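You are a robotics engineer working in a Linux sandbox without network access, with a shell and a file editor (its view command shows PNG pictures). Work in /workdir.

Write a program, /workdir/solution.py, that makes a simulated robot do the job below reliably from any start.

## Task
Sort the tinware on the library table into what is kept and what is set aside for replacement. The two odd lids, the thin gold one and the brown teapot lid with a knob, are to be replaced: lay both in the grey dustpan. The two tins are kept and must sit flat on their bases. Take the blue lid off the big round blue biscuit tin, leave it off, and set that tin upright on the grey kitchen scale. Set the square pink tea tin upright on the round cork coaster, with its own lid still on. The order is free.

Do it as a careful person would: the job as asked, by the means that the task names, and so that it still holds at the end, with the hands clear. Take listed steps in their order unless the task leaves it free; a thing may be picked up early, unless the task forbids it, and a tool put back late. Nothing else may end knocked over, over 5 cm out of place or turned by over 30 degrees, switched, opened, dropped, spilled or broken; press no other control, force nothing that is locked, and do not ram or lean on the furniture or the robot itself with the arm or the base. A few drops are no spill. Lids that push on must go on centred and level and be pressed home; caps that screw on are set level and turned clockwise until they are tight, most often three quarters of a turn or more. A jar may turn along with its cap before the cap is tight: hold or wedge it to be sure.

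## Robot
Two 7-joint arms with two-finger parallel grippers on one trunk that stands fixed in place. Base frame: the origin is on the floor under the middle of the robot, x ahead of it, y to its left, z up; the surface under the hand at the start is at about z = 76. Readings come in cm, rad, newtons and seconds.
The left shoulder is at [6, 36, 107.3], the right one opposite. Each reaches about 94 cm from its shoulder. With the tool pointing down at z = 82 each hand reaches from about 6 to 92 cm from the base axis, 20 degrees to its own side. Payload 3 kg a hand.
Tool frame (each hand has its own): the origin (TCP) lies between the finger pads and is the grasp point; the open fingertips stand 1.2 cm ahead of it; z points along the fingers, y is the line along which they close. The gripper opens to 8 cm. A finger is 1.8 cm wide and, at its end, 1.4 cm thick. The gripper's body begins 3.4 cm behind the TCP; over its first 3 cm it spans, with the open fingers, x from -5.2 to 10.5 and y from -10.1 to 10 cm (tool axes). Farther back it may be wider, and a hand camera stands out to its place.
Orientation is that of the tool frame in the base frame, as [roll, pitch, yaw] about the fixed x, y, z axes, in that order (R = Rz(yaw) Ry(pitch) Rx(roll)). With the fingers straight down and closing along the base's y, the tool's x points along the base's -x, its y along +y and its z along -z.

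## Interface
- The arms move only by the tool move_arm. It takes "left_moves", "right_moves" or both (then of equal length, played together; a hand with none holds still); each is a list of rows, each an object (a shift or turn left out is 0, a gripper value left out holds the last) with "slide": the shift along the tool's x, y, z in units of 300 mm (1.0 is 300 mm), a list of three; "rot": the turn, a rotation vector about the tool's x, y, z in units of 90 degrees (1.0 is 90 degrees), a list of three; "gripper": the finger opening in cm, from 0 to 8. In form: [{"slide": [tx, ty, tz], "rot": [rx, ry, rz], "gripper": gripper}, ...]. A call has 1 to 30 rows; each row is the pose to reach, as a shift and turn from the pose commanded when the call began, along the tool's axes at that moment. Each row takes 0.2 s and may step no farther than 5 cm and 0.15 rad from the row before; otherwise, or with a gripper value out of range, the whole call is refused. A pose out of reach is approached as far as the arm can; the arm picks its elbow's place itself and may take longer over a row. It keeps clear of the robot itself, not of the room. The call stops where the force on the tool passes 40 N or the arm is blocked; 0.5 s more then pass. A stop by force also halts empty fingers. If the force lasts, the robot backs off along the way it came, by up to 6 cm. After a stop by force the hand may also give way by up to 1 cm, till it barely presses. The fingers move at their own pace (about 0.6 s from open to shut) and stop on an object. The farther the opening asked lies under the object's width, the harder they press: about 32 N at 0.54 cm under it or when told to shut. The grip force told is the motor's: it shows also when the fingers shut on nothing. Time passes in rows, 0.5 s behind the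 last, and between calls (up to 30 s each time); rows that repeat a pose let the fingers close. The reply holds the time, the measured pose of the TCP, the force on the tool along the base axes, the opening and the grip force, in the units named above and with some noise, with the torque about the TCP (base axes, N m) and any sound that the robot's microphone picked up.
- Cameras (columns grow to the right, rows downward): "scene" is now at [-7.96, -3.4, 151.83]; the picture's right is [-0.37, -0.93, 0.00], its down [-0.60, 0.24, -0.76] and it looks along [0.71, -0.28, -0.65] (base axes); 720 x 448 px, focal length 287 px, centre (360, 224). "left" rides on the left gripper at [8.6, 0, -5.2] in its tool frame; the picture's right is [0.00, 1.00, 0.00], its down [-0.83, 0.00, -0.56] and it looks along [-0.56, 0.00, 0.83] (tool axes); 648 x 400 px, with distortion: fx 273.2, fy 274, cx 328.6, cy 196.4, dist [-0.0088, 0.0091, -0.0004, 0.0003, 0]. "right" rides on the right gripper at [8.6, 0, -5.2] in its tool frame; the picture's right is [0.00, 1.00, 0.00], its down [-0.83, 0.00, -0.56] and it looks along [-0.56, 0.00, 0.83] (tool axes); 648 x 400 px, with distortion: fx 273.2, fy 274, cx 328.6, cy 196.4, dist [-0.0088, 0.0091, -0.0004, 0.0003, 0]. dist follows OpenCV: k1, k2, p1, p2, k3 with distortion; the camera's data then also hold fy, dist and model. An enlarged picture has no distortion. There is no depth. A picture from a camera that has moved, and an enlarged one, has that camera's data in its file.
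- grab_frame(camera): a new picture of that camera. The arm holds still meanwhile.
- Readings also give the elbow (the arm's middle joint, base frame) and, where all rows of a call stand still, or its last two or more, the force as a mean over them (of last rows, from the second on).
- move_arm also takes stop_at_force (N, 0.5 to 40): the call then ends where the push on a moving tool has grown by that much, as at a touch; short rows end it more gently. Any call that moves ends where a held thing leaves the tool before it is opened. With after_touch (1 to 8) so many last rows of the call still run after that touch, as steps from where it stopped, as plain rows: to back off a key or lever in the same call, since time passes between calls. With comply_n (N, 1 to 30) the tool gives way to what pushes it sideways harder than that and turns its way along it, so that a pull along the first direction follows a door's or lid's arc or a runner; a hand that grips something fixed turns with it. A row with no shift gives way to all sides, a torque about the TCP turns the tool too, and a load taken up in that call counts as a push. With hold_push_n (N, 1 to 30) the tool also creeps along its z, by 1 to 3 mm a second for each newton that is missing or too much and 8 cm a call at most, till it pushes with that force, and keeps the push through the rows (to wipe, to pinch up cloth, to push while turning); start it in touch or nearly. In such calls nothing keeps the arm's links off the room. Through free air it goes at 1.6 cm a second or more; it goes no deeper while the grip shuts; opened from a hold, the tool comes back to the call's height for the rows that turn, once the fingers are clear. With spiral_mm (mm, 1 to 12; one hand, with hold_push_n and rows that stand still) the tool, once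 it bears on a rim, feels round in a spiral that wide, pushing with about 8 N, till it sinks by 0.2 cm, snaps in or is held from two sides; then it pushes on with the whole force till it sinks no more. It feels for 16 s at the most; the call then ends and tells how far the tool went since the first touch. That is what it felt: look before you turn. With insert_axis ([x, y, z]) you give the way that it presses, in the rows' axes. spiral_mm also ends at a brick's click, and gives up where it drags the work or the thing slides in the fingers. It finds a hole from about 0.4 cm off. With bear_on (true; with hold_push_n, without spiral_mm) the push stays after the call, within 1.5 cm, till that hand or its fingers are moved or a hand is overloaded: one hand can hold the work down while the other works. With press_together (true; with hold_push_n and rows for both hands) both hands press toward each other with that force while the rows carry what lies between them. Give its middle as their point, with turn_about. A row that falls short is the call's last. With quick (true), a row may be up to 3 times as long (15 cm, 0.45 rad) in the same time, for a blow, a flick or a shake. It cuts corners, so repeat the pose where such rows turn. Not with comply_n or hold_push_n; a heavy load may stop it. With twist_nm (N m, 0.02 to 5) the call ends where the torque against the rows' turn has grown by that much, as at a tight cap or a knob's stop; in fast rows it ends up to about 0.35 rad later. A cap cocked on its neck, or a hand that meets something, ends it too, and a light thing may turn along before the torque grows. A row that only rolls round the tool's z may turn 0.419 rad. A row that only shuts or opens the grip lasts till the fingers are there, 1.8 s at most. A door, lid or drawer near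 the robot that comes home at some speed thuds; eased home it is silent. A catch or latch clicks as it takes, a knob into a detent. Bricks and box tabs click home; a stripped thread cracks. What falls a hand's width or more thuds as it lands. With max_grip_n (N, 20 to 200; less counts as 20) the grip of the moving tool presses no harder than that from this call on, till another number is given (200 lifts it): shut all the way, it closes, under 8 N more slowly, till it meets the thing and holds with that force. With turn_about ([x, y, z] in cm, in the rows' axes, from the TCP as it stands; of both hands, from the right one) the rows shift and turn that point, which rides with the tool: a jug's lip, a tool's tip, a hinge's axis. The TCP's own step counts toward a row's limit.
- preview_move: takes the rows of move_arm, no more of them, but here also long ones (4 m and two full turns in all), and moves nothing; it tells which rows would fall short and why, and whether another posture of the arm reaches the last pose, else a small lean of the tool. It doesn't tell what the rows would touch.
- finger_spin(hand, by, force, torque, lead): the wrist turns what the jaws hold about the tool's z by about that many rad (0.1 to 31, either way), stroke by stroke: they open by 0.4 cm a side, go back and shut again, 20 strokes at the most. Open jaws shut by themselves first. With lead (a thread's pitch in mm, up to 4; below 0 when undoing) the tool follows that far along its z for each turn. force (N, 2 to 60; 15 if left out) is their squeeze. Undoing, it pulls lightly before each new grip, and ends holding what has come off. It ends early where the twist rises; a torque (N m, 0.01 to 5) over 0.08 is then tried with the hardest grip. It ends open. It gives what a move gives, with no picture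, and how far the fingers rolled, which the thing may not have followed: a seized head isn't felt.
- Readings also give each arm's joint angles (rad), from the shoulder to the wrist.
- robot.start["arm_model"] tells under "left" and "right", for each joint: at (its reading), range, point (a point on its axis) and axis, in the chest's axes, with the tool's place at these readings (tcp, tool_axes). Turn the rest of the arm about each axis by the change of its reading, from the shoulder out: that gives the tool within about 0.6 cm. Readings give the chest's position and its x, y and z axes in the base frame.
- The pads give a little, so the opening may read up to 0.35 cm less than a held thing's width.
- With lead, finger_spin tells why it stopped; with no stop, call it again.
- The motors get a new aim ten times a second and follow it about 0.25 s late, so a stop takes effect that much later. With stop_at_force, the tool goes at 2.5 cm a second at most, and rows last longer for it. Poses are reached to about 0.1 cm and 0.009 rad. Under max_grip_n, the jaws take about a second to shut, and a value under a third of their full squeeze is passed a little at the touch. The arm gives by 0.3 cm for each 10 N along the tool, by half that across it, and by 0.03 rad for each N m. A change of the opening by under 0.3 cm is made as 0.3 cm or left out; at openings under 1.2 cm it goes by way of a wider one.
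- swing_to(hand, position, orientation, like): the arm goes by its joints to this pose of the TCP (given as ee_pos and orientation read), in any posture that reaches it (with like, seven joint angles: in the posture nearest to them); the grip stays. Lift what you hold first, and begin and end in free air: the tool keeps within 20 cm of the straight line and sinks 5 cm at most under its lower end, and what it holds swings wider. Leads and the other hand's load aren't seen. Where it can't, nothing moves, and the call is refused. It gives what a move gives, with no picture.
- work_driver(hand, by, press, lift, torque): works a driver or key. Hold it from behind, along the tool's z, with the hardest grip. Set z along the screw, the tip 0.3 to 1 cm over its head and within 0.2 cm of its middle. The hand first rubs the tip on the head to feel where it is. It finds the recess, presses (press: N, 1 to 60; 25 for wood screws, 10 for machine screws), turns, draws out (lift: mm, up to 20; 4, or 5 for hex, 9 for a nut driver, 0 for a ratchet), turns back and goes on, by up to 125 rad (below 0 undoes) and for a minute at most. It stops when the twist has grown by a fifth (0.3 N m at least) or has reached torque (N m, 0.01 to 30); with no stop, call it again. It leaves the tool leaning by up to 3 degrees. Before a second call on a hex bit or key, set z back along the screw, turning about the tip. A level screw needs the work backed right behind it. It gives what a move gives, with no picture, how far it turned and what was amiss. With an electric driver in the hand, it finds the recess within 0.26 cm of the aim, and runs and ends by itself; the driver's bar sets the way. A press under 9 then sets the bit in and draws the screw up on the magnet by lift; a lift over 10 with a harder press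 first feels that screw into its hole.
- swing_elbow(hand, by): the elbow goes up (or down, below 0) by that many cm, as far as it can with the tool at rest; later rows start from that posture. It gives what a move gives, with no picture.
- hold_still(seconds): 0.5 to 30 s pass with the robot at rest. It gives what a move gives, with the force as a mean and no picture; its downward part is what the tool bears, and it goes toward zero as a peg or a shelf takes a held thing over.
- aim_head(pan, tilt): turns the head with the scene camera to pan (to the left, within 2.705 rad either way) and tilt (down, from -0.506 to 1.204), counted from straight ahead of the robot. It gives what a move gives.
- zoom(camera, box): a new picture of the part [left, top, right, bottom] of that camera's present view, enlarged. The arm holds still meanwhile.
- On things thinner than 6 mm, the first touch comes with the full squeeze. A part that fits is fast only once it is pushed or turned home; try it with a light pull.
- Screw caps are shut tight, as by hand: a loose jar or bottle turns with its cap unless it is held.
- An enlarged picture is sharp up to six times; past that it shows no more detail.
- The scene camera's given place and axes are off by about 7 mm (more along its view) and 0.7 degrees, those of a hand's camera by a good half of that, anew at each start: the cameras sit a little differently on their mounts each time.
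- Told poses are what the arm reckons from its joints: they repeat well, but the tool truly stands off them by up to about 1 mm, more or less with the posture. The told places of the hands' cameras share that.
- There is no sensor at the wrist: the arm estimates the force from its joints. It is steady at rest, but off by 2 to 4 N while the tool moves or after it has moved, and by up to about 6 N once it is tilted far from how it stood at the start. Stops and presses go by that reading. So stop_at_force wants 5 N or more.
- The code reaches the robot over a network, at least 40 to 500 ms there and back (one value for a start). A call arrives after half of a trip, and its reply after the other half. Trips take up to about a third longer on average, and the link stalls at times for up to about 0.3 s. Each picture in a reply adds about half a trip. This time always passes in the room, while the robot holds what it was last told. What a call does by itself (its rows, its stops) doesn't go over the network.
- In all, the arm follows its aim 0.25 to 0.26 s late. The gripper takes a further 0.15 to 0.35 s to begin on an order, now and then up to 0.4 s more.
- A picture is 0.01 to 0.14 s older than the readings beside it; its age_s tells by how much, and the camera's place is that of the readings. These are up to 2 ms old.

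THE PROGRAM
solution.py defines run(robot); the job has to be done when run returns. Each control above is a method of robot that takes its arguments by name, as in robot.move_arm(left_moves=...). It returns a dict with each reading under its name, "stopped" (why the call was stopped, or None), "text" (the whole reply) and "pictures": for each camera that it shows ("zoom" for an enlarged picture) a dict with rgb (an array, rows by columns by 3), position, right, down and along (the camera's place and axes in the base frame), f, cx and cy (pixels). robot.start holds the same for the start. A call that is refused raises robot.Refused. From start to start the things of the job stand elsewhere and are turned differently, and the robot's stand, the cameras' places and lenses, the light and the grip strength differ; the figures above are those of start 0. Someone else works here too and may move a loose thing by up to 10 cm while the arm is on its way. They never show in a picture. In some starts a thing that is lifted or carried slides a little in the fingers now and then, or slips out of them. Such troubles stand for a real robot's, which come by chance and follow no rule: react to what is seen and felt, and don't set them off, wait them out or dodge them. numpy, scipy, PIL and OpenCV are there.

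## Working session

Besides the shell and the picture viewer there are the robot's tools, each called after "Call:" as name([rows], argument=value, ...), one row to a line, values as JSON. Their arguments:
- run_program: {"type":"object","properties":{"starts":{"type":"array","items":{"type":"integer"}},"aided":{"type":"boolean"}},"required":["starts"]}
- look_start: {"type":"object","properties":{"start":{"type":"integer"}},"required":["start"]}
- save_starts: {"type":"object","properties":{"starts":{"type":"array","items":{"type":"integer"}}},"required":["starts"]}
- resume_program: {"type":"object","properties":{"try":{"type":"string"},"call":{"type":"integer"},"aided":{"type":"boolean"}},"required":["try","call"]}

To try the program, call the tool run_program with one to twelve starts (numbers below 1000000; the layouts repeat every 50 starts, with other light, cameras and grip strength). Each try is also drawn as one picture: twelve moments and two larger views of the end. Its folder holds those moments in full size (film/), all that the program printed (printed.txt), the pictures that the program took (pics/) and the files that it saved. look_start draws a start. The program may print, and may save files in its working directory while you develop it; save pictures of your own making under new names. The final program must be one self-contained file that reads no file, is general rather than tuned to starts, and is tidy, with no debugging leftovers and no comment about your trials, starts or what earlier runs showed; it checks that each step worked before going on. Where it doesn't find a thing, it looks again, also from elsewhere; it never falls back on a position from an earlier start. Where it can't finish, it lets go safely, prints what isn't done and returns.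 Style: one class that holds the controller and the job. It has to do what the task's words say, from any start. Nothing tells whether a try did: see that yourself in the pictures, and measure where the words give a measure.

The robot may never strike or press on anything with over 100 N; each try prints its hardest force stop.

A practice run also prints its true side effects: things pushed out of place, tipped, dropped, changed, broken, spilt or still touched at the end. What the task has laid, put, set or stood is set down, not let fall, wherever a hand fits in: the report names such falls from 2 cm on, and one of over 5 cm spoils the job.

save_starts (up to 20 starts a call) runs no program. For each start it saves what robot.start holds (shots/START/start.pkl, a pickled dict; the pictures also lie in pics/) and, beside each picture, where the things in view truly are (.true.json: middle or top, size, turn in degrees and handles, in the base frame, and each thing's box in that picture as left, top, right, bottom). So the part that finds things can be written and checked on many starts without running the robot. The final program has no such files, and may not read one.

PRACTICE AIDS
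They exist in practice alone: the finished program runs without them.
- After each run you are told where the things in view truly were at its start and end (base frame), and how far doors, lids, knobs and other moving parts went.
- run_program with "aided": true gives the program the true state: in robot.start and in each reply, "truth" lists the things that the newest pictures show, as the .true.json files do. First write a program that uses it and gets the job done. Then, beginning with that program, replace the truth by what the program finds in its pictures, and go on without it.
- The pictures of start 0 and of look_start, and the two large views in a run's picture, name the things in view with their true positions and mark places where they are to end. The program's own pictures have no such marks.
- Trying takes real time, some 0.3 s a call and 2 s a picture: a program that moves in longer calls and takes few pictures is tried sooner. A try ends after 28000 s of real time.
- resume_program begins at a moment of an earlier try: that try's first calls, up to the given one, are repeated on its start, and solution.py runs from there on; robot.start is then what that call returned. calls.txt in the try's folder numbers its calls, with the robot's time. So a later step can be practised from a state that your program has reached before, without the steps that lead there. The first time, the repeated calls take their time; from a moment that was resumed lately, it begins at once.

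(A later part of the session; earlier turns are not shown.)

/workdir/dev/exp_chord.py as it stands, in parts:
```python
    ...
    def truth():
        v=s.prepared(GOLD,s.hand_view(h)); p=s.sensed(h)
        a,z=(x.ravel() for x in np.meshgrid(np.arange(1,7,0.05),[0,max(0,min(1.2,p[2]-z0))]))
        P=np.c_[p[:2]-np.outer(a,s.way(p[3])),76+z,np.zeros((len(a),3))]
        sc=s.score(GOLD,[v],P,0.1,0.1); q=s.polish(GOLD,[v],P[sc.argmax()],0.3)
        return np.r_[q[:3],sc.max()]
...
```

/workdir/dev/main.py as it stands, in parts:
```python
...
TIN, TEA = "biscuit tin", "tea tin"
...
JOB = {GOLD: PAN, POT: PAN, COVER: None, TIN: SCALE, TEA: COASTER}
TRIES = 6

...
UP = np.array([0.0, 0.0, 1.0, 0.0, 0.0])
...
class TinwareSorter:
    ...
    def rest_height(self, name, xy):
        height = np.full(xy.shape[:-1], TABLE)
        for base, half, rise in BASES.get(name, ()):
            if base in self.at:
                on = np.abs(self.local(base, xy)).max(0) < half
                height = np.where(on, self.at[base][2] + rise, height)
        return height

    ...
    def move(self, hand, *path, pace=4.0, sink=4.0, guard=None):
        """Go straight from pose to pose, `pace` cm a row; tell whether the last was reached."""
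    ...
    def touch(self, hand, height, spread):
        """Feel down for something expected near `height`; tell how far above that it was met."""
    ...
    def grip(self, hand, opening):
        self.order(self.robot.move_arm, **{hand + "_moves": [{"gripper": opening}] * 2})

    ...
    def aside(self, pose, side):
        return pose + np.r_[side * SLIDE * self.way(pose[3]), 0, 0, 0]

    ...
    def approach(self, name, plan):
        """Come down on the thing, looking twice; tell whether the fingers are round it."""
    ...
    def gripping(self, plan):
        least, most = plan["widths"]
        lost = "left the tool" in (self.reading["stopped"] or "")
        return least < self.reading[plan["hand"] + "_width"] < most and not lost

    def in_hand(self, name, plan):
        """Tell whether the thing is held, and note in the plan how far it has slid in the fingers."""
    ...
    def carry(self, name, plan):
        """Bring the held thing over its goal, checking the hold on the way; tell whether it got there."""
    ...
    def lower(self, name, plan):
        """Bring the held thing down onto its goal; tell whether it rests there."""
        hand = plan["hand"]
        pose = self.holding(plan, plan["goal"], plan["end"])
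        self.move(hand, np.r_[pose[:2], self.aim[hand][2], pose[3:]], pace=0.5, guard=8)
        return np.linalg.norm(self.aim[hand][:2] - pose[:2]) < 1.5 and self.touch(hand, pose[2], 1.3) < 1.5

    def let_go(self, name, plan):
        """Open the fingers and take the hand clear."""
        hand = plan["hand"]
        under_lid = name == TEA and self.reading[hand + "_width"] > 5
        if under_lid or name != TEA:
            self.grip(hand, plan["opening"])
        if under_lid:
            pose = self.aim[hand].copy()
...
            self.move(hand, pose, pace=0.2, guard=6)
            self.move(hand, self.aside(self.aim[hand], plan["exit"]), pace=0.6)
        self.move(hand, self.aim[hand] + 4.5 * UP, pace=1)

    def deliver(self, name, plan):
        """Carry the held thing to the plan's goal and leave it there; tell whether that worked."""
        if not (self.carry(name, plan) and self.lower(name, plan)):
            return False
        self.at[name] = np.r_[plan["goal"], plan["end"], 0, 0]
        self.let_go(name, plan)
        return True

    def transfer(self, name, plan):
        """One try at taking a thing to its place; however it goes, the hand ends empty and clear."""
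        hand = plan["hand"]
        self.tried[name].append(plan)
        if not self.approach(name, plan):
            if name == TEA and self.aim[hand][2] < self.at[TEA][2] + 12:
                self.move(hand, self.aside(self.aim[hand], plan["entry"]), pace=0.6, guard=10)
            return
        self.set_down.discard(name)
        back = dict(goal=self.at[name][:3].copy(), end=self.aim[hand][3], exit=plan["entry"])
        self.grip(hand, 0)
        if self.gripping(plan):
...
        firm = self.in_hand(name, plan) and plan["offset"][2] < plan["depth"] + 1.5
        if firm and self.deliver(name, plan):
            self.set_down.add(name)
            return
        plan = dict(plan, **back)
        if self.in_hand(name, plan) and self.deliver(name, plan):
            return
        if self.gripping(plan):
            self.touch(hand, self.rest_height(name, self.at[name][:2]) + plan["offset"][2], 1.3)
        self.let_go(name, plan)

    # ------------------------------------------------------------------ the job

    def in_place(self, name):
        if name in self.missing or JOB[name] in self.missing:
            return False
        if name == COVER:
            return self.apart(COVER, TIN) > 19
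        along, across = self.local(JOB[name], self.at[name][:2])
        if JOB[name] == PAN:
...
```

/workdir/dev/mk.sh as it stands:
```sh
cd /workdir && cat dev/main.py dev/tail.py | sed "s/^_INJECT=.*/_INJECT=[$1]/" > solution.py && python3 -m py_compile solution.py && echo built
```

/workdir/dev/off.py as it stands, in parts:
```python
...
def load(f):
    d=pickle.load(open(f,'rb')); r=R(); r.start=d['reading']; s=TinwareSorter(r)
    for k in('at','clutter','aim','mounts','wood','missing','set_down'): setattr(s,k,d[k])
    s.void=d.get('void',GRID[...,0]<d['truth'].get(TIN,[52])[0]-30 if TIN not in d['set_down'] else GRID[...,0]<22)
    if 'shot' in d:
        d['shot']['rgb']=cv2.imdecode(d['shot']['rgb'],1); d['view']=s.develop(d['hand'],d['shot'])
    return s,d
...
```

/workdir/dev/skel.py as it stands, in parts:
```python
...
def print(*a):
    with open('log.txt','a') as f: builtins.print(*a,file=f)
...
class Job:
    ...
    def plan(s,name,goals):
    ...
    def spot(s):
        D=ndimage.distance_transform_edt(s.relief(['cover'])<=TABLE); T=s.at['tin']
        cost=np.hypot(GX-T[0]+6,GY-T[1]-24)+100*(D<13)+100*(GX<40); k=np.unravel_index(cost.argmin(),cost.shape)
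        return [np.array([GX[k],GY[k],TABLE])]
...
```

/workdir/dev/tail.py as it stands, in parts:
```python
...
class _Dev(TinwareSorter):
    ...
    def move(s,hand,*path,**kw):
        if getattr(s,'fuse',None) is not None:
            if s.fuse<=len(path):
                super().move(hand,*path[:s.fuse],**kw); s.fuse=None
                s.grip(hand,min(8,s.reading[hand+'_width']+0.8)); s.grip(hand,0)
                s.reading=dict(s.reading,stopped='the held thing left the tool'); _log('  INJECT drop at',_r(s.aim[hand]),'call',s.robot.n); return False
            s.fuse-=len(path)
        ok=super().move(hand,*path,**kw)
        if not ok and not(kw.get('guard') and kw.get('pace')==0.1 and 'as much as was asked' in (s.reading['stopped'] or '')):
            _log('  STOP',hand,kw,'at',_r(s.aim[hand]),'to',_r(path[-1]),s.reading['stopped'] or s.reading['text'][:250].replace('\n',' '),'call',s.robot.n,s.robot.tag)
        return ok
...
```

```bash
cd /workdir; python3 dev/sum.py 022 | cut -c1-190
```

```text
== 022_start11
   INJECT drop at [49.59, 0.73, 86.2, -0.61, -0.0] call 39
   in_hand False w 0.0 f 22.1 [0.1, 4.35, 1.6] ([-0.17, 0.17, 8.56],)  call 39
   FIND gold lid scene False 0.01 ([-1.93, 17.0, 10.05],) call 44 survey
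   INJECT drop at [38.32, -18.81, 81.2, -0.63, 0.0] call 89
   in_hand False w 1.86 f 30.5 [0.0, 0.0, 3.6]   call 89
   approach False ([-0.02, -0.63, 0.1], 'tilt', 6.0) shows 0.59 0.60 0.12 call 103
   INJECT drop at [51.16, 18.42, 89.9, 0.0, 0.0] call 122
   in_hand False w 0.0 f 22.9 [0.0, 0.0, 3.2]   call 122
   FIND blue lid left True 0.56 ([0.27, -1.04, 2.2], 'tilt', 11.0) call 131 approach blue lid
   approach True ([0.02, -0.34, 2.28], 'tilt', 11.0) shows 0.92 0.89 0.74 call 138
   INJECT drop at [46.22, 16.26, 86.32, -1.83, -0.0] call 165
   in_hand False w 0.0 f 24.1 [0.8, -9.44, 6.0] ([0.28, 0.27, 4.3],)  call 165
   INJECT drop at [52.55, -2.77, 86.3, -0.8, 0.0] call 218
   in_hand False w 7.35 f 30.2 [0.1, 0.0, 8.8] ([0.03, -0.01, 0.46],)  call 218
   STOP left at [52.6, -2.85, 86.08, -0.8, 0.0] to [52.55, -2.77, 84.7, -0.8, 0.0] row 4 the force on the tool changed by as much as was asked call 220 held tea tin
   FIND tea tin scene False -0.00 ([8.23, -64.99, -22.79], 'yaw', 26.0, 'tilt', 6.0) call 225 survey
   FIND tea tin left False -0.00 ([8.23, -64.99, -22.89], 'yaw', 26.0, 'tilt', 6.0) call 228 survey
   FIND tea tin left False 0.13 ([8.23, -64.99, -22.89], 'yaw', 26.0, 'tilt', 6.0) call 231 survey
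   FIND tea tin right False 0.15 ([8.13, -64.99, -22.89], 'yaw', 26.0, 'tilt', 6.0) call 234 survey
   FIND tea tin left False 0.15 ([8.23, -64.99, -22.89], 'yaw', 26.0, 'tilt', 6.0) call 237 survey
   FIND tea tin left False -0.03 ([8.13, -64.99, -22.89], 'yaw', 26.0, 'tilt', 6.0) call 240 survey
   FIND tea tin right False 0.00 ([8.13, -64.99, -22.89], 'yaw', 26.0, 'tilt', 6.0) call 243 survey
   FIND tea tin left False 0.00 ([8.13, -65.09, -22.89], 'yaw', 26.0, 'tilt', 6.0) call 246 survey
   survey t=528 call 246 tea tin -0.00, biscuit tin 0.89, blue lid 0.92, dustpan 0.73, scale 0.46, gold lid 0.92, teapot lid 0.79, coaster 0.91, tea tin -0.00, tea tin 0.13, tea tin 0.15, te
   !! moved tea tin [37.4, 62.5, 99.8, -1.27, 6.0] [38.0, -18.5, 83.7, -1.57, 6.0] call 249 approach teapot lid
   FIND teapot lid left False 0.13 ([0.11, -0.16, 0.1], 'tilt', 6.0) call 250 approach teapot lid
   approach False ([0.11, -0.16, 0.1], 'tilt', 6.0)  call 250
   !! moved tea tin [38.0, -18.5, 83.7, -1.57, 6.0] [37.5, 62.5, 99.8, -1.27, 6.0] call 251 survey
   FIND tea tin scene False -0.00 ([8.03, -64.99, -22.89], 'yaw', 26.0, 'tilt', 6.0) call 253 survey
   survey t=547 call 253 tea tin -0.00, biscuit tin 0.89, blue lid 0.92, dustpan 0.73, scale 0.46, gold lid 0.92, teapot lid 0.79, coaster 0.91 {'tea tin'}
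   !! moved tea tin [37.5, 62.5, 99.8, -1.27, 6.0] [38.7, -18.7, 83.6, -2.88, 6.0] call 256 approach teapot lid
   FIND teapot lid left False 0.09 ([0.11, -0.13, 0.1], 'tilt', 6.0) call 257 approach teapot lid
   approach False ([0.11, -0.13, 0.1], 'tilt', 6.0)  call 257
   !! moved tea tin [38.7, -18.6, 83.6, -2.88, 6.0] [37.5, 62.5, 99.8, -1.27, 6.0] call 258 survey
   FIND tea tin scene False -0.00 ([8.03, -64.99, -22.99], 'yaw', 26.0, 'tilt', 6.0) call 260 survey
   survey t=569 call 260 tea tin -0.00, biscuit tin 0.89, blue lid 0.92, dustpan 0.73, scale 0.46, gold lid 0.92, teapot lid 0.79, coaster 0.91 {'tea tin'}
   !! moved tea tin [37.5, 62.5, 99.9, -1.27, 6.0] [38.8, -19.4, 83.6, 2.36, 6.0] call 263 approach teapot lid
   FIND teapot lid left False 0.10 ([0.11, -0.14, 0.1], 'tilt', 6.0) call 264 approach teapot lid
   approach False ([0.11, -0.14, 0.1], 'tilt', 6.0)  call 264
   !! moved tea tin [38.8, -19.4, 83.6, 2.36, 6.0] [37.4, 62.5, 99.9, -1.27, 6.0] call 265 survey
   FIND tea tin scene False -0.00 ([8.13, -64.99, -22.99], 'yaw', 26.0, 'tilt', 6.0) call 267 survey
   survey t=591 call 267 tea tin -0.00, biscuit tin 0.89, blue lid 0.92, dustpan 0.73, scale 0.46, gold lid 0.92, teapot lid 0.79, coaster 0.91 {'tea tin'}
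   FIND tea tin scene False -0.00 ([8.03, -64.99, -22.89], 'yaw', 26.0, 'tilt', 6.0) call 288 survey
   survey t=631 call 288 tea tin -0.00, biscuit tin 0.89, blue lid 0.91, dustpan 0.85, scale 0.46, gold lid 0.92, teapot lid 0.94, coaster 0.92 {'tea tin'}
   END gold [0.6, -4.8] z76.3 teapot [0.5, 5.5] z76.3 blue [-32.7, -41.7] z76.0 biscuit [0.4, 0.5] z77.8 tea [66.5, 18.6] z99.8 t6 tealid [0.1, -0.5, 9.7]
   plans gold:l1 gold:l11 teapot:l1 teapot:l1 blue:l0 blue:l0 biscuit:l3 biscuit:l3 tea:l-0 teapot:l1 teapot:l1 teapot:l2 teapot:r6 | touches 0.42 0.05 -0.11 -0.13 0.36 0.36 0.30 0.43 | prev
== 022_start12
   FIND coaster scene False 0.00 n/a call 22 survey
   INJECT drop at [38.18, 0.06, 85.2, -0.82, -0.0] call 46
   in_hand False w 0.0 f 28.3 [0.0, 4.35, 1.6] ([-0.11, 0.01, 7.63],)  call 46
   FIND coaster scene False 0.03 ([-0.23, -0.04, 0.0],) call 51 survey
   FIND coaster scene False 0.04 ([-0.16, -0.06, 0.0],) call 80 survey
   INJECT drop at [38.22, -24.81, 82.34, -0.83, 0.0] call 99
   in_hand False w 0.0 f 28.0 [0.0, 0.0, 3.6]   call 99
   FIND coaster scene False 0.04 ([-0.17, -0.05, 0.0],) call 105 survey
   FIND coaster scene False 0.04 ([-0.14, -0.05, 0.0],) call 129 survey
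   INJECT drop at [61.73, 48.83, 89.9, 0.0, -0.0] call 149
   in_hand False w 0.0 f 27.7 [0.0, 0.0, 3.2]   call 149
   FIND coaster scene False 0.03 ([-0.17, -0.1, 0.0],) call 154 survey
   FIND coaster scene False 0.04 ([-0.17, -0.04, 0.0],) call 179 survey
   INJECT drop at [52.55, 34.91, 84.99, 1.05, -0.0] call 197
   in_hand False w 0.27 f 36.0 [0.8, 9.44, 6.0] ([-0.12, -0.14, 2.95],)  call 197
   FIND biscuit tin scene True 0.84 ([-3.06, -1.17, 3.07],) call 202 survey
   FIND coaster scene False 0.04 ([-0.18, -0.05, 0.0],) call 202 survey
   approach False ([-0.1, 0.08, 0.0],)  call 209
   FIND coaster scene False 0.04 ([-0.15, -0.07, 0.0],) call 212 survey
   INJECT drop at [50.96, 0.0, 85.5, -0.17, 0.0] call 231
   in_hand False w 7.36 f 36.1 [0.1, 0.0, 8.6] ([-0.25, 0.06, 0.66],)  call 231
   FIND coaster scene False 0.04 ([-0.15, -0.05, 0.0],) call 238 survey
   END gold [0.4, -5.3] z76.3 teapot [0.5, 5.2] z76.3 blue [-34.2, -27.2] z76.0 biscuit [0.4, 0.9] z77.8 tea [-0.0, 0.2] z76.6 tealid [0.0, 0.0, 9.8]
   plans gold:l1 gold:r2 teapot:l1 teapot:l1 blue:l0 blue:l2 biscuit:l3 biscuit:l3 tea:l0 tea:r1 biscuit:l4 | touches 0.43 0.03 -0.02 0.01 -0.12 -0.17 -0.06 0.07 0.16 | previews failed 0
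== 022_start15
   INJECT drop at [55.82, -16.23, 82.04, -0.85, 0.0] call 43
   in_hand False w 0.0 f 33.9 [0.1, 4.35, 1.6] ([-0.21, -0.26, 4.55], 'tilt', 10.0)  call 43
   INJECT drop at [56.56, -8.86, 80.81, -0.52, 0.0] call 90
   in_hand False w 1.84 f 44.2 [0.0, 0.0, 3.6]   call 90
   INJECT drop at [59.19, 25.28, 89.9, -0.26, -0.0] call 132
   in_hand False w 0.0 f 30.0 [0.0, 0.0, 3.2]   call 132
   approach True ([-0.13, -0.28, 2.94], 'tilt', 12.0) shows 0.93 0.91 0.76 call 148
   INJECT drop at [61.18, 21.06, 87.25, 1.05, -0.0] call 178
   in_hand False w 0.0 f 34.1 [0.7, 9.44, 6.2] ([0.54, -0.15, 5.2], 'tilt', 6.0)  call 178
   FIND biscuit tin left True 0.56 ([-0.31, -0.82, 0.1], 'tilt', 6.0) call 187 approach biscuit tin
   approach True ([0.4, 0.11, 1.07], 'tilt', 6.0) shows 0.91 0.84 0.68 call 192
   INJECT drop at [38.81, -9.96, 85.57, -0.39, 0.0] call 225
   in_hand False w 7.36 f 44.5 [0.2, 0.0, 8.6] ([-0.15, 0.1, 0.72],)  call 225
   !! moved tea tin [38.9, -9.9, 76.0, 1.19, 0.0] [39.7, -7.4, 76.0, 1.2, 0.0] call 242 approach tea tin
   approach True ([-1.05, -2.8, 0.91], 'yaw', -1.5) shows 0.87 0.48 0.69 call 242
   in_hand False w 7.9 f 40.3 [0.0, 0.0, 8.7] ([-1.06, -2.75, 0.89],)  call 243
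   in_hand False w 7.9 f 40.3 [0.0, 0.0, 8.7] ([-1.06, -2.75, 0.89],)  call 243
   FIND coaster scene False 0.26 ([0.06, 0.06, 0.0],) call 281 survey
   END gold [0.4, 5.0] z76.3 teapot [0.5, -4.8] z76.3 blue [-36.8, -39.2] z76.0 biscuit [0.3, 0.2] z77.8 tea [-0.1, -0.1] z76.6 tealid [0.0, 0.0, 9.8]
   plans gold:l1 gold:l1 teapot:r1 teapot:r1 blue:l0 blue:l0 biscuit:l5 biscuit:l5 tea:l0 tea:r0 tea:r1 | touches 0.42 0.51 0.05 0.05 -0.10 0.44 0.50 0.16 -0.12 | previews failed 0
== 022_start17
   INJECT drop at [42.5, -36.07, 85.7, 0.0, 0.0] call 45
   in_hand False w 0.0 f 27.3 [-0.1, -4.35, 1.7] ([-0.13, 0.7, 7.66], 'tilt', 36.0)  call 45
   FIND gold lid scene False -0.03 ([-3.24, 5.51, 7.68], 'tilt', 36.0) call 50 survey
   INJECT drop at [55.34, -28.05, 86.0, -0.79, 0.0] call 68
   in_hand False w 0.0 f 29.4 [0.0, 0.0, 3.6]   call 68
   FIND gold lid scene False 0.14 ([0.74, -0.08, -0.05], 'tilt', 36.0) call 73 survey
   FIND teapot lid scene False 0.03 ([11.13, 8.26, 3.07], 'tilt', 61.0) call 73 survey
   FIND gold lid right True 0.60 ([0.81, 0.57, -0.05], 'tilt', 36.0) call 76 survey
   FIND teapot lid right False -0.02 ([11.13, 8.26, 3.07], 'tilt', 61.0) call 79 survey
   FIND teapot lid left False -0.11 ([11.13, 8.26, 3.07], 'tilt', 61.0) call 82 survey
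   FIND teapot lid right False 0.01 ([11.13, 8.26, 3.07], 'tilt', 61.0) call 85 survey
   FIND teapot lid left False 0.15 ([11.13, 8.26, 3.07], 'tilt', 61.0) call 88 survey
   FIND teapot lid left False 0.07 ([11.13, 8.26, 3.07], 'tilt', 61.0) call 91 survey
   FIND teapot lid right False 0.17 ([11.13, 8.26, 3.07], 'tilt', 61.0) call 94 survey
   FIND teapot lid left False 0.01 ([11.13, 8.26, 3.07], 'tilt', 61.0) call 97 survey
   survey t=203 call 97 tea tin 0.84, biscuit tin 0.94, blue lid 0.92, dustpan 0.72, scale 0.78, gold lid 0.14, teapot lid 0.03, coaster 0.72, gold lid 0.60, teapot lid -0.02, teapot lid -0.
   INJECT drop at [51.88, 30.57, 89.9, -0.26, -0.0] call 115
   in_hand False w 0.0 f 29.0 [0.0, 0.0, 3.2]   call 115
   FIND gold lid scene False 0.11 ([0.81, 0.57, -0.05], 'tilt', 36.0) call 120 survey
   FIND teapot lid scene False 0.02 ([11.13, 8.26, 3.07], 'tilt', 61.0) call 120 survey
   FIND gold lid right True 0.58 ([0.68, 0.44, -0.05], 'tilt', 36.0) call 123 survey
   survey t=251 call 123 tea tin 0.85, biscuit tin 0.92, blue lid 0.93, dustpan 0.71, scale 0.78, gold lid 0.11, teapot lid 0.02, coaster 0.72, gold lid 0.58 {'teapot lid'}
   FIND gold lid scene False 0.13 ([0.68, 0.44, -0.05], 'tilt', 36.0) call 146 survey
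   FIND teapot lid scene False 0.03 ([11.13, 8.26, 3.07], 'tilt', 61.0) call 146 survey
   FIND gold lid right True 0.60 ([0.73, 0.44, -0.05], 'tilt', 36.0) call 149 survey
   survey t=299 call 149 tea tin 0.85, biscuit tin 0.92, blue lid 0.92, dustpan 0.72, scale 0.78, gold lid 0.13, teapot lid 0.03, coaster 0.72, gold lid 0.60 {'teapot lid'}
   INJECT drop at [68.5, 9.38, 87.15, 1.05, 0.0] call 169
   in_hand False w 0.0 f 29.0 [0.9, 9.43, 6.1] ([1.04, -0.19, 5.31], 'tilt', 10.0)  call 169
   FIND biscuit tin scene True 0.66 ([-3.9, -0.33, 5.29], 'tilt', 10.0) call 174 survey
   FIND gold lid scene False 0.11 ([0.73, 0.44, -0.05], 'tilt', 36.0) call 174 survey
   FIND teapot lid scene False 0.03 ([11.13, 8.26, 3.07], 'tilt', 61.0) call 174 survey
   FIND gold lid right True 0.60 ([0.67, 0.44, -0.05], 'tilt', 36.0) call 177 survey
   survey t=348 call 177 tea tin 0.85, biscuit tin 0.66, blue lid 0.93, dustpan 0.72, scale 0.38, gold lid 0.11, teapot lid 0.03, coaster 0.72, gold lid 0.60 {'teapot lid'}
   FIND biscuit tin left False 0.16 ([-3.9, -0.33, 5.29], 'tilt', 10.0) call 182 approach biscuit tin
   approach False ([-3.9, -0.33, 5.29], 'tilt', 10.0)  call 182
   FIND biscuit tin scene True 0.65 ([-3.88, -0.36, 5.29], 'tilt', 10.0) call 185 survey
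   FIND gold lid scene False 0.11 ([0.67, 0.44, -0.05], 'tilt', 36.0) call 185 survey
   FIND teapot lid scene False 0.03 ([11.13, 8.26, 3.07], 'tilt', 61.0) call 185 survey
   FIND gold lid right True 0.60 ([0.77, 0.46, -0.05], 'tilt', 36.0) call 188 survey
   survey t=375 call 188 tea tin 0.85, biscuit tin 0.65, blue lid 0.92, dustpan 0.72, scale 0.37, gold lid 0.11, teapot lid 0.03, coaster 0.72, gold lid 0.60 {'teapot lid'}
   FIND biscuit tin left True 0.50 ([-3.04, -0.91, 5.29], 'tilt', 10.0) call 194 approach biscuit tin
   approach False ([-2.97, -0.92, 5.29], 'tilt', 10.0) shows 0.53 0.25 call 196
   FIND biscuit tin scene True 0.65 ([-3.89, -0.34, 5.29], 'tilt', 10.0) call 199 survey
   FIND gold lid scene False 0.10 ([0.77, 0.46, -0.05], 'tilt', 36.0) call 199 survey
   FIND teapot lid scene False 0.03 ([11.13, 8.26, 3.07], 'tilt', 61.0) call 199 survey
   survey t=402 call 202 tea tin 0.85, biscuit tin 0.65, blue lid 0.92, dustpan 0.72, scale 0.37, gold lid 0.10, teapot lid 0.03, coaster 0.72, gold lid 0.59 {'teapot lid'}
   FIND biscuit tin left True 0.54 ([0.25, -1.25, 0.2], 'tilt', 10.0) call 208 approach biscuit tin
   approach False ([0.25, -1.25, 0.2], 'tilt', 10.0)  call 208
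   FIND gold lid scene False 0.13 ([0.65, 0.37, -0.05], 'tilt', 36.0) call 211 survey
   FIND teapot lid scene False 0.03 ([11.13, 8.26, 3.07], 'tilt', 61.0) call 211 survey
   FIND gold lid right True 0.57 ([0.74, 0.48, -0.05], 'tilt', 36.0) call 214 survey
   survey t=427 call 214 tea tin 0.86, biscuit tin 0.66, blue lid 0.92, dustpan 0.72, scale 0.41, gold lid 0.13, teapot lid 0.03, coaster 0.72, gold lid 0.57 {'teapot lid'}
   INJECT drop at [56.53, -9.47, 86.2, 0.02, -0.0] call 233
   in_hand False w 7.36 f 37.9 [0.0, 0.0, 8.7] ([-0.03, -0.01, 0.55],)  call 233
   FIND tea tin scene True 0.86 ([-1.32, 0.06, 1.46], 'yaw', -0.1) call 240 survey
   FIND gold lid scene False 0.12 ([0.74, 0.48, -0.05], 'tilt', 36.0) call 240 survey
   FIND teapot lid scene False 0.04 ([11.13, 8.26, 3.07], 'tilt', 61.0) call 240 survey
   FIND gold lid right True 0.59 ([0.79, 0.52, -0.05], 'tilt', 36.0) call 243 survey
   survey t=483 call 243 tea tin 0.86, biscuit tin 0.65, blue lid 0.92, dustpan 0.72, scale 0.41, gold lid 0.12, teapot lid 0.04, coaster 0.34, gold lid 0.59 {'teapot lid'}
   FIND gold lid scene False 0.12 ([0.79, 0.52, -0.05], 'tilt', 36.0) call 271 survey
   FIND teapot lid scene False 0.07 ([11.13, 8.26, 3.07], 'tilt', 61.0) call 271 survey
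   FIND gold lid right True 0.58 ([0.69, 0.45, -0.05], 'tilt', 36.0) call 274 survey
   survey t=540 call 274 tea tin 0.84, biscuit tin 0.64, blue lid 0.92, dustpan 0.72, scale 0.33, gold lid 0.12, teapot lid 0.07, coaster 0.27, gold lid 0.58 {'teapot lid'}
   approach True ([0.62, -0.09, 1.95], 'tilt', 10.0) shows 0.86 0.82 0.71 call 284
   in_hand True w 0.45 f 38.3 [-0.4, 9.46, 7.8] ([0.79, 0.06, 0.26], 'tilt', 10.0) shows 0.66 call 287
   in_hand True w 0.45 f 38.3 [-0.4, 9.46, 7.8] ([0.79, 0.06, 0.36], 'tilt', 10.0) shows 0.66 call 288
   FIND gold lid scene False 0.13 ([0.69, 0.45, -0.05], 'tilt', 36.0) call 296 survey
   FIND teapot lid scene False 0.06 ([11.13, 8.26, 3.07], 'tilt', 61.0) call 296 survey
   FIND gold lid right True 0.57 ([0.75, 0.44, -0.05], 'tilt', 36.0) call 299 survey
   survey t=587 call 299 tea tin 0.84, biscuit tin 0.64, blue lid 0.92, dustpan 0.72, scale 0.34, gold lid 0.13, teapot lid 0.06, coaster 0.27, gold lid 0.57 {'teapot lid'}
   approach True ([0.58, 0.05, 2.01], 'tilt', 10.0) shows 0.88 0.84 0.69 call 309
   in_hand True w 0.28 f 38.2 [0.9, -9.43, 5.9] ([0.12, 0.05, 1.11], 'tilt', 3.0) shows 0.52 call 312
   in_hand True w 0.28 f 38.0 [0.8, -9.44, 5.9] ([0.06, 0.04, 1.16], 'tilt', 3.0) shows 0.59 call 314
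   in_hand True w 0.28 f 38.6 [0.8, -9.44, 5.9] ([0.1, 0.05, 1.16], 'tilt', 3.0) shows 0.58 call 316
   in_hand True w 0.28 f 39.0 [0.8, -9.44, 5.9] ([0.01, 0.02, 1.12], 'tilt', 3.0) shows 0.56 call 318
   FIND gold lid scene False 0.12 ([0.75, 0.44, -0.05], 'tilt', 36.0) call 327 survey
   FIND teapot lid scene False 0.04 ([11.13, 8.26, 3.07], 'tilt', 61.0) call 327 survey
   FIND gold lid right True 0.58 ([0.75, 0.45, -0.05], 'tilt', 36.0) call 330 survey
   survey t=644 call 330 tea tin 0.83, biscuit tin 0.85, blue lid 0.92, dustpan 0.72, scale 0.33, gold lid 0.12, teapot lid 0.04, coaster 0.58, gold lid 0.58 {'teapot lid'}
   FIND gold lid right True 0.59 ([1.3, 0.42, -0.05], 'tilt', 36.0) call 334 approach gold lid
   STOP right at [41.99, -36.49, 79.48, -0.26, 0.0] to [42.05, -36.62, 77.56, -0.26, 0.0] row 17 the force on the tool changed by as much as was asked call 338 approach gold lid
   approach False ([0.52, 0.41, 1.22], 'tilt', 36.0) shows 0.85 0.74 call 339
   FIND gold lid scene True 0.71 ([0.89, -0.14, 1.12], 'tilt', 36.0) call 342 survey
   FIND teapot lid scene False 0.04 ([11.13, 8.26, 3.07], 'tilt', 60.0) call 342 survey
   survey t=662 call 342 tea tin 0.84, biscuit tin 0.86, blue lid 0.92, dustpan 0.73, scale 0.33, gold lid 0.71, teapot lid 0.04, coaster 0.55 {'teapot lid'}
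   FIND gold lid right True 0.86 ([0.21, 1.05, 1.12], 'tilt', 36.0) call 346 approach gold lid
   !! moved gold lid [42.7, -32.7, 76.4, -1.54, 36.0] [42.9, -32.9, 75.5, -1.54, 38.0] call 350 approach gold lid
   STOP right at [45.04, -35.62, 79.7, 0.53, -0.0] to [45.02, -35.69, 78.08, 0.52, -0.0] row 14 the force on the tool changed by as much as was asked call 350 approach gold lid
   approach False ([0.0, 1.25, 2.02], 'tilt', 37.0) shows 0.86 0.75 call 351
   FIND gold lid scene True 0.55 ([-0.99, 0.43, 1.22],) call 354 survey
   FIND teapot lid scene False 0.04 ([11.13, 8.26, 3.07], 'tilt', 60.0) call 354 survey
   survey t=686 call 354 tea tin 0.84, biscuit tin 0.85, blue lid 0.92, dustpan 0.73, scale 0.33, gold lid 0.55, teapot lid 0.04, coaster 0.59 {'teapot lid'}
   FIND teapot lid scene False 0.05 ([11.23, 8.26, 3.07], 'tilt', 60.0) call 378 survey
   survey t=726 call 378 tea tin 0.83, biscuit tin 0.85, blue lid 0.92, dustpan 0.73, scale 0.33, gold lid 0.91, teapot lid 0.05, coaster 0.59 {'teapot lid'}
   END gold [3.8, 6.4] z76.4 teapot [-7.6, 14.7] z74.1 t60 blue [-30.3, -40.5] z76.0 biscuit [-1.2, 1.3] z77.8 tea [0.2, -0.3] z76.6 tealid [0.0, 0.0, 9.8]
   plans gold:r2 gold:r83 teapot:r2 gold:r83 blue:l0 gold:r83 blue:l1 gold:r83 biscuit:l71 gold:r83 biscuit:l71 gold:r83 tea:r1294 biscuit:l71 gold:r83 tea:r1294 biscuit:l71 gold:r83 tea:r0 
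```

```bash
cd /workdir && grep -n -A8 'plan tea tin' runs/022_start11/log.txt | cut -c1-200 | head -20; sed -n 212,226p runs/022_start11/calls.txt; ls runs/022_start11/pics | tail -45 | tr '\n' ' '; python3 - <<'EOF'
import json
T=json.load(open('/workdir/runs/022_start11/truth.json'))
for k,v in T.items():
    if 208<=int(k)<=226: print(k,v['tag'],[round(x,2) for x in v['truth']['tea tin']],[round(x,2) for x in v['truth'].get('tealid',[])],v.get('left_ee_pos'),v.get('left_width'))
EOF
```

```text
68:plan tea tin {'hand': 'left', 'tilt': 0.0, 'offset': [0.0, 0.0, 8.7], 'goal': [59.5, -2.94, 76.6], 'start': -0.86, 'end': -0.79, 'entry': -1.0, 'exit': -1.0, 'cost': -0.28, 'cramped': 0.0}
69-  approach True ([-0.11, 0.05, 0.0], 'yaw', -0.5) shows 0.91 0.86 0.70 call 208
70-  in_hand True w 7.35 f 30.0 [0.1, 0.0, 8.8] ([-0.04, 0.02, -0.08],) shows 0.75 call 211
71-  route 16 top 1.5
72-  in_hand True w 7.35 f 30.0 [0.1, 0.0, 8.8] ([-0.1, 0.0, -0.07],) shows 0.74 call 213
73-  in_hand True w 7.35 f 29.6 [0.1, 0.0, 8.8] ([-0.07, 0.01, -0.09],) shows 0.74 call 215
74-  INJECT drop at [52.55, -2.77, 86.3, -0.8, 0.0] call 218
75-  in_hand False w 7.35 f 30.2 [0.1, 0.0, 8.8] ([0.03, -0.01, 0.46],)  call 218
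76-  STOP left {'pace': 0.2, 'guard': 6} at [52.6, -2.85, 86.08, -0.8, 0.0] to [52.55, -2.77, 84.7, -0.8, 0.0] stopped in row 4 (left hand): the force on the tool changed by as much as was asked; the 
212 440.9 s move_arm
213 441.0 s grab_frame
214 443.5 s move_arm
215 443.6 s grab_frame
216 446.1 s move_arm
217 447.4 s move_arm
218 449.1 s move_arm
219 450.6 s move_arm
220 452.0 s move_arm
221 454.8 s move_arm
222 456.5 s move_arm
223 461.7 s move_arm
224 461.9 s zoom
225 462.1 s zoom
226 473.5 s move_arm
263_zoom.png 264_zoom.json 264_zoom.png 266_left.json 266_left.png 269_left.json 269_left.png 273_right.json 273_right.png 276_left.json 276_left.png 279_left.json 279_left.png 283_right.json 283_right.png 286_left.json 286_left.png 291_left.json 291_left.png 294_zoom.json 294_zoom.png 295_zoom.json 295_zoom.png 299_left.json 299_left.png 301_zoom.json 301_zoom.png 302_zoom.json 302_zoom.png 307_left.json 307_left.png 309_zoom.json 309_zoom.png 310_zoom.json 310_zoom.png 314_right.json 314_right.png 316_right.json 316_right.png 320_right.json 320_right.png 331_zoom.json 331_zoom.png 332_zoom.json 332_zoom.png 211 held tea tin [33.3, -2.1, 76.9, -2.41, 0.0] [33.3, -2.1, 86.7, -2.41, 0.0] None None
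213 held tea tin [38.6, -2.3, 77.0, -2.39, 0.0] [38.5, -2.3, 86.8, -2.39, 0.0] None None
215 held tea tin [45.6, -2.5, 77.0, -2.39, 0.0] [45.6, -2.5, 86.8, -2.39, 0.0] None None
224 survey [37.3, 62.5, 99.7, -1.27, 6.0] [37.4, 62.0, 109.5, -1.27, 6.0] None None
225 survey [37.3, 62.5, 99.7, -1.27, 6.0] [37.5, 62.0, 109.5, -1.27, 6.0] None None
```

```bash
cd /workdir && python3 - <<'EOF'
s=open('dev/main.py').read()
def rep(a,b):
    global s
    assert s.count(a)==1,(s.count(a),a)
    s=s.replace(a,b)
a=s.index('    def let_go(self, name, plan):'); b=s.index('    # ------------------------------------------------------------------ the job')
print(s[a:b])
s=s[:a]+'''    def let_go(self, name, plan):
        """Open the fingers and take the hand clear; tell whether the thing stayed behind."""
        hand = plan["hand"]
        if name != TEA:
            self.grip(hand, plan["opening"])
        elif self.reading[hand + "_width"] > 5:
            self.grip(hand, plan["opening"])
            pose = self.aim[hand].copy()
            pose[2] = min(pose[2], self.rest_height(TEA, pose[:2]) + plan["depth"])
            self.move(hand, pose, pace=0.2, guard=6)
            self.move(hand, self.aside(self.aim[hand], plan["exit"]), pace=0.6)
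            # A tin that stands askew may jam between the open jaws and come along.
            self.grip(hand, 0)
            if self.gripping(plan):
                return False
        self.at[name][2:] = self.rest_height(name, self.at[name][:2]), self.at[name][3], 0, 0
        self.move(hand, self.aim[hand] + 4.5 * UP, pace=1)
        return True

    def deliver(self, name, plan):
        """Carry the held thing to the plan's goal and leave it there; tell whether that worked."""
        if not (self.carry(name, plan) and self.lower(name, plan)):
            return False
        self.at[name] = np.r_[plan["goal"], plan["end"], 0, 0]
        return self.let_go(name, plan)

    def transfer(self, name, plan):
        """One try at taking a thing to its place; however it goes, the hand ends empty and clear."""
        hand = plan["hand"]
        self.tried[name].append(plan)
        if not self.approach(name, plan):
            if name == TEA and self.aim[hand][2] < self.at[TEA][2] + 12:
                self.move(hand, self.aside(self.aim[hand], plan["entry"]), pace=0.6, guard=10)
            return
        self.set_down.discard(name)
        back = dict(goal=self.at[name][:3].copy(), end=self.aim[hand][3], exit=plan["entry"])
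        self.grip(hand, 0)
        if self.gripping(plan):
            self.move(hand, self.aim[hand] + plan["clearance"] * UP, pace=0.4)
        firm = self.in_hand(name, plan) and plan["offset"][2] < plan["depth"] + 1.5
        if firm and self.deliver(name, plan):
            self.set_down.add(name)
        else:
            self.put_back(name, dict(plan, **back))

    def put_back(self, name, plan):
        """Return what is still held to where it was taken, or else set it down on the spot."""
        for _ in range(3):
            if self.in_hand(name, plan) and self.deliver(name, plan):
                return
            if self.gripping(plan):
                self.touch(plan["hand"], self.rest_height(name, self.at[name][:2]) + plan["offset"][2], 1.3)
            if self.let_go(name, plan):
                return

'''+s[b:]
rep('TRIES = 6','TRIES = 8')
open('dev/main.py','w').write(s)
t=open('dev/tail.py').read()
t=t.replace("s.reading=dict(s.reading,stopped='the held thing left the tool');","s.reading=dict(s.reading,stopped='the held thing left the tool' if s.reading[hand+'_width']<0.1 else None);")
open('dev/tail.py','w').write(t)
EOF
sh dev/mk.sh
```

```text
    def let_go(self, name, plan):
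        """Open the fingers and take the hand clear."""
        hand = plan["hand"]
        under_lid = name == TEA and self.reading[hand + "_width"] > 5
        if under_lid or name != TEA:
            self.grip(hand, plan["opening"])
        if under_lid:
            pose = self.aim[hand].copy()
            pose[2] = min(pose[2], self.rest_height(TEA, pose[:2]) + plan["depth"])
            self.move(hand, pose, pace=0.2, guard=6)
            self.move(hand, self.aside(self.aim[hand], plan["exit"]), pace=0.6)
        self.move(hand, self.aim[hand] + 4.5 * UP, pace=1)

    def deliver(self, name, plan):
        """Carry the held thing to the plan's goal and leave it there; tell whether that worked."""
        if not (self.carry(name, plan) and self.lower(name, plan)):
            return False
        self.at[name] = np.r_[plan["goal"], plan["end"], 0, 0]
        self.let_go(name, plan)
        return True

    def transfer(self, name, plan):
        """One try at taking a thing to its place; however it goes, the hand ends empty and clear."""
        hand = plan["hand"]
        self.tried[name].append(plan)
        if not self.approach(name, plan):
            if name == TEA and self.aim[hand][2] < self.at[TEA][2] + 12:
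                self.move(hand, self.aside(self.aim[hand], plan["entry"]), pace=0.6, guard=10)
            return
        self.set_down.discard(name)
        back = dict(goal=self.at[name][:3].copy(), end=self.aim[hand][3], exit=plan["entry"])
        self.grip(hand, 0)
        if self.gripping(plan):
            self.move(hand, self.aim[hand] + plan["clearance"] * UP, pace=0.4)
        firm = self.in_hand(name, plan) and plan["offset"][2] < plan["depth"] + 1.5
        if firm and self.deliver(name, plan):
            self.set_down.add(name)
            return
        plan = dict(plan, **back)
        if self.in_hand(name, plan) and self.deliver(name, plan):
            return
        if self.gripping(plan):
            self.touch(hand, self.rest_height(name, self.at[name][:2]) + plan["offset"][2], 1.3)
        self.let_go(name, plan)


built
```

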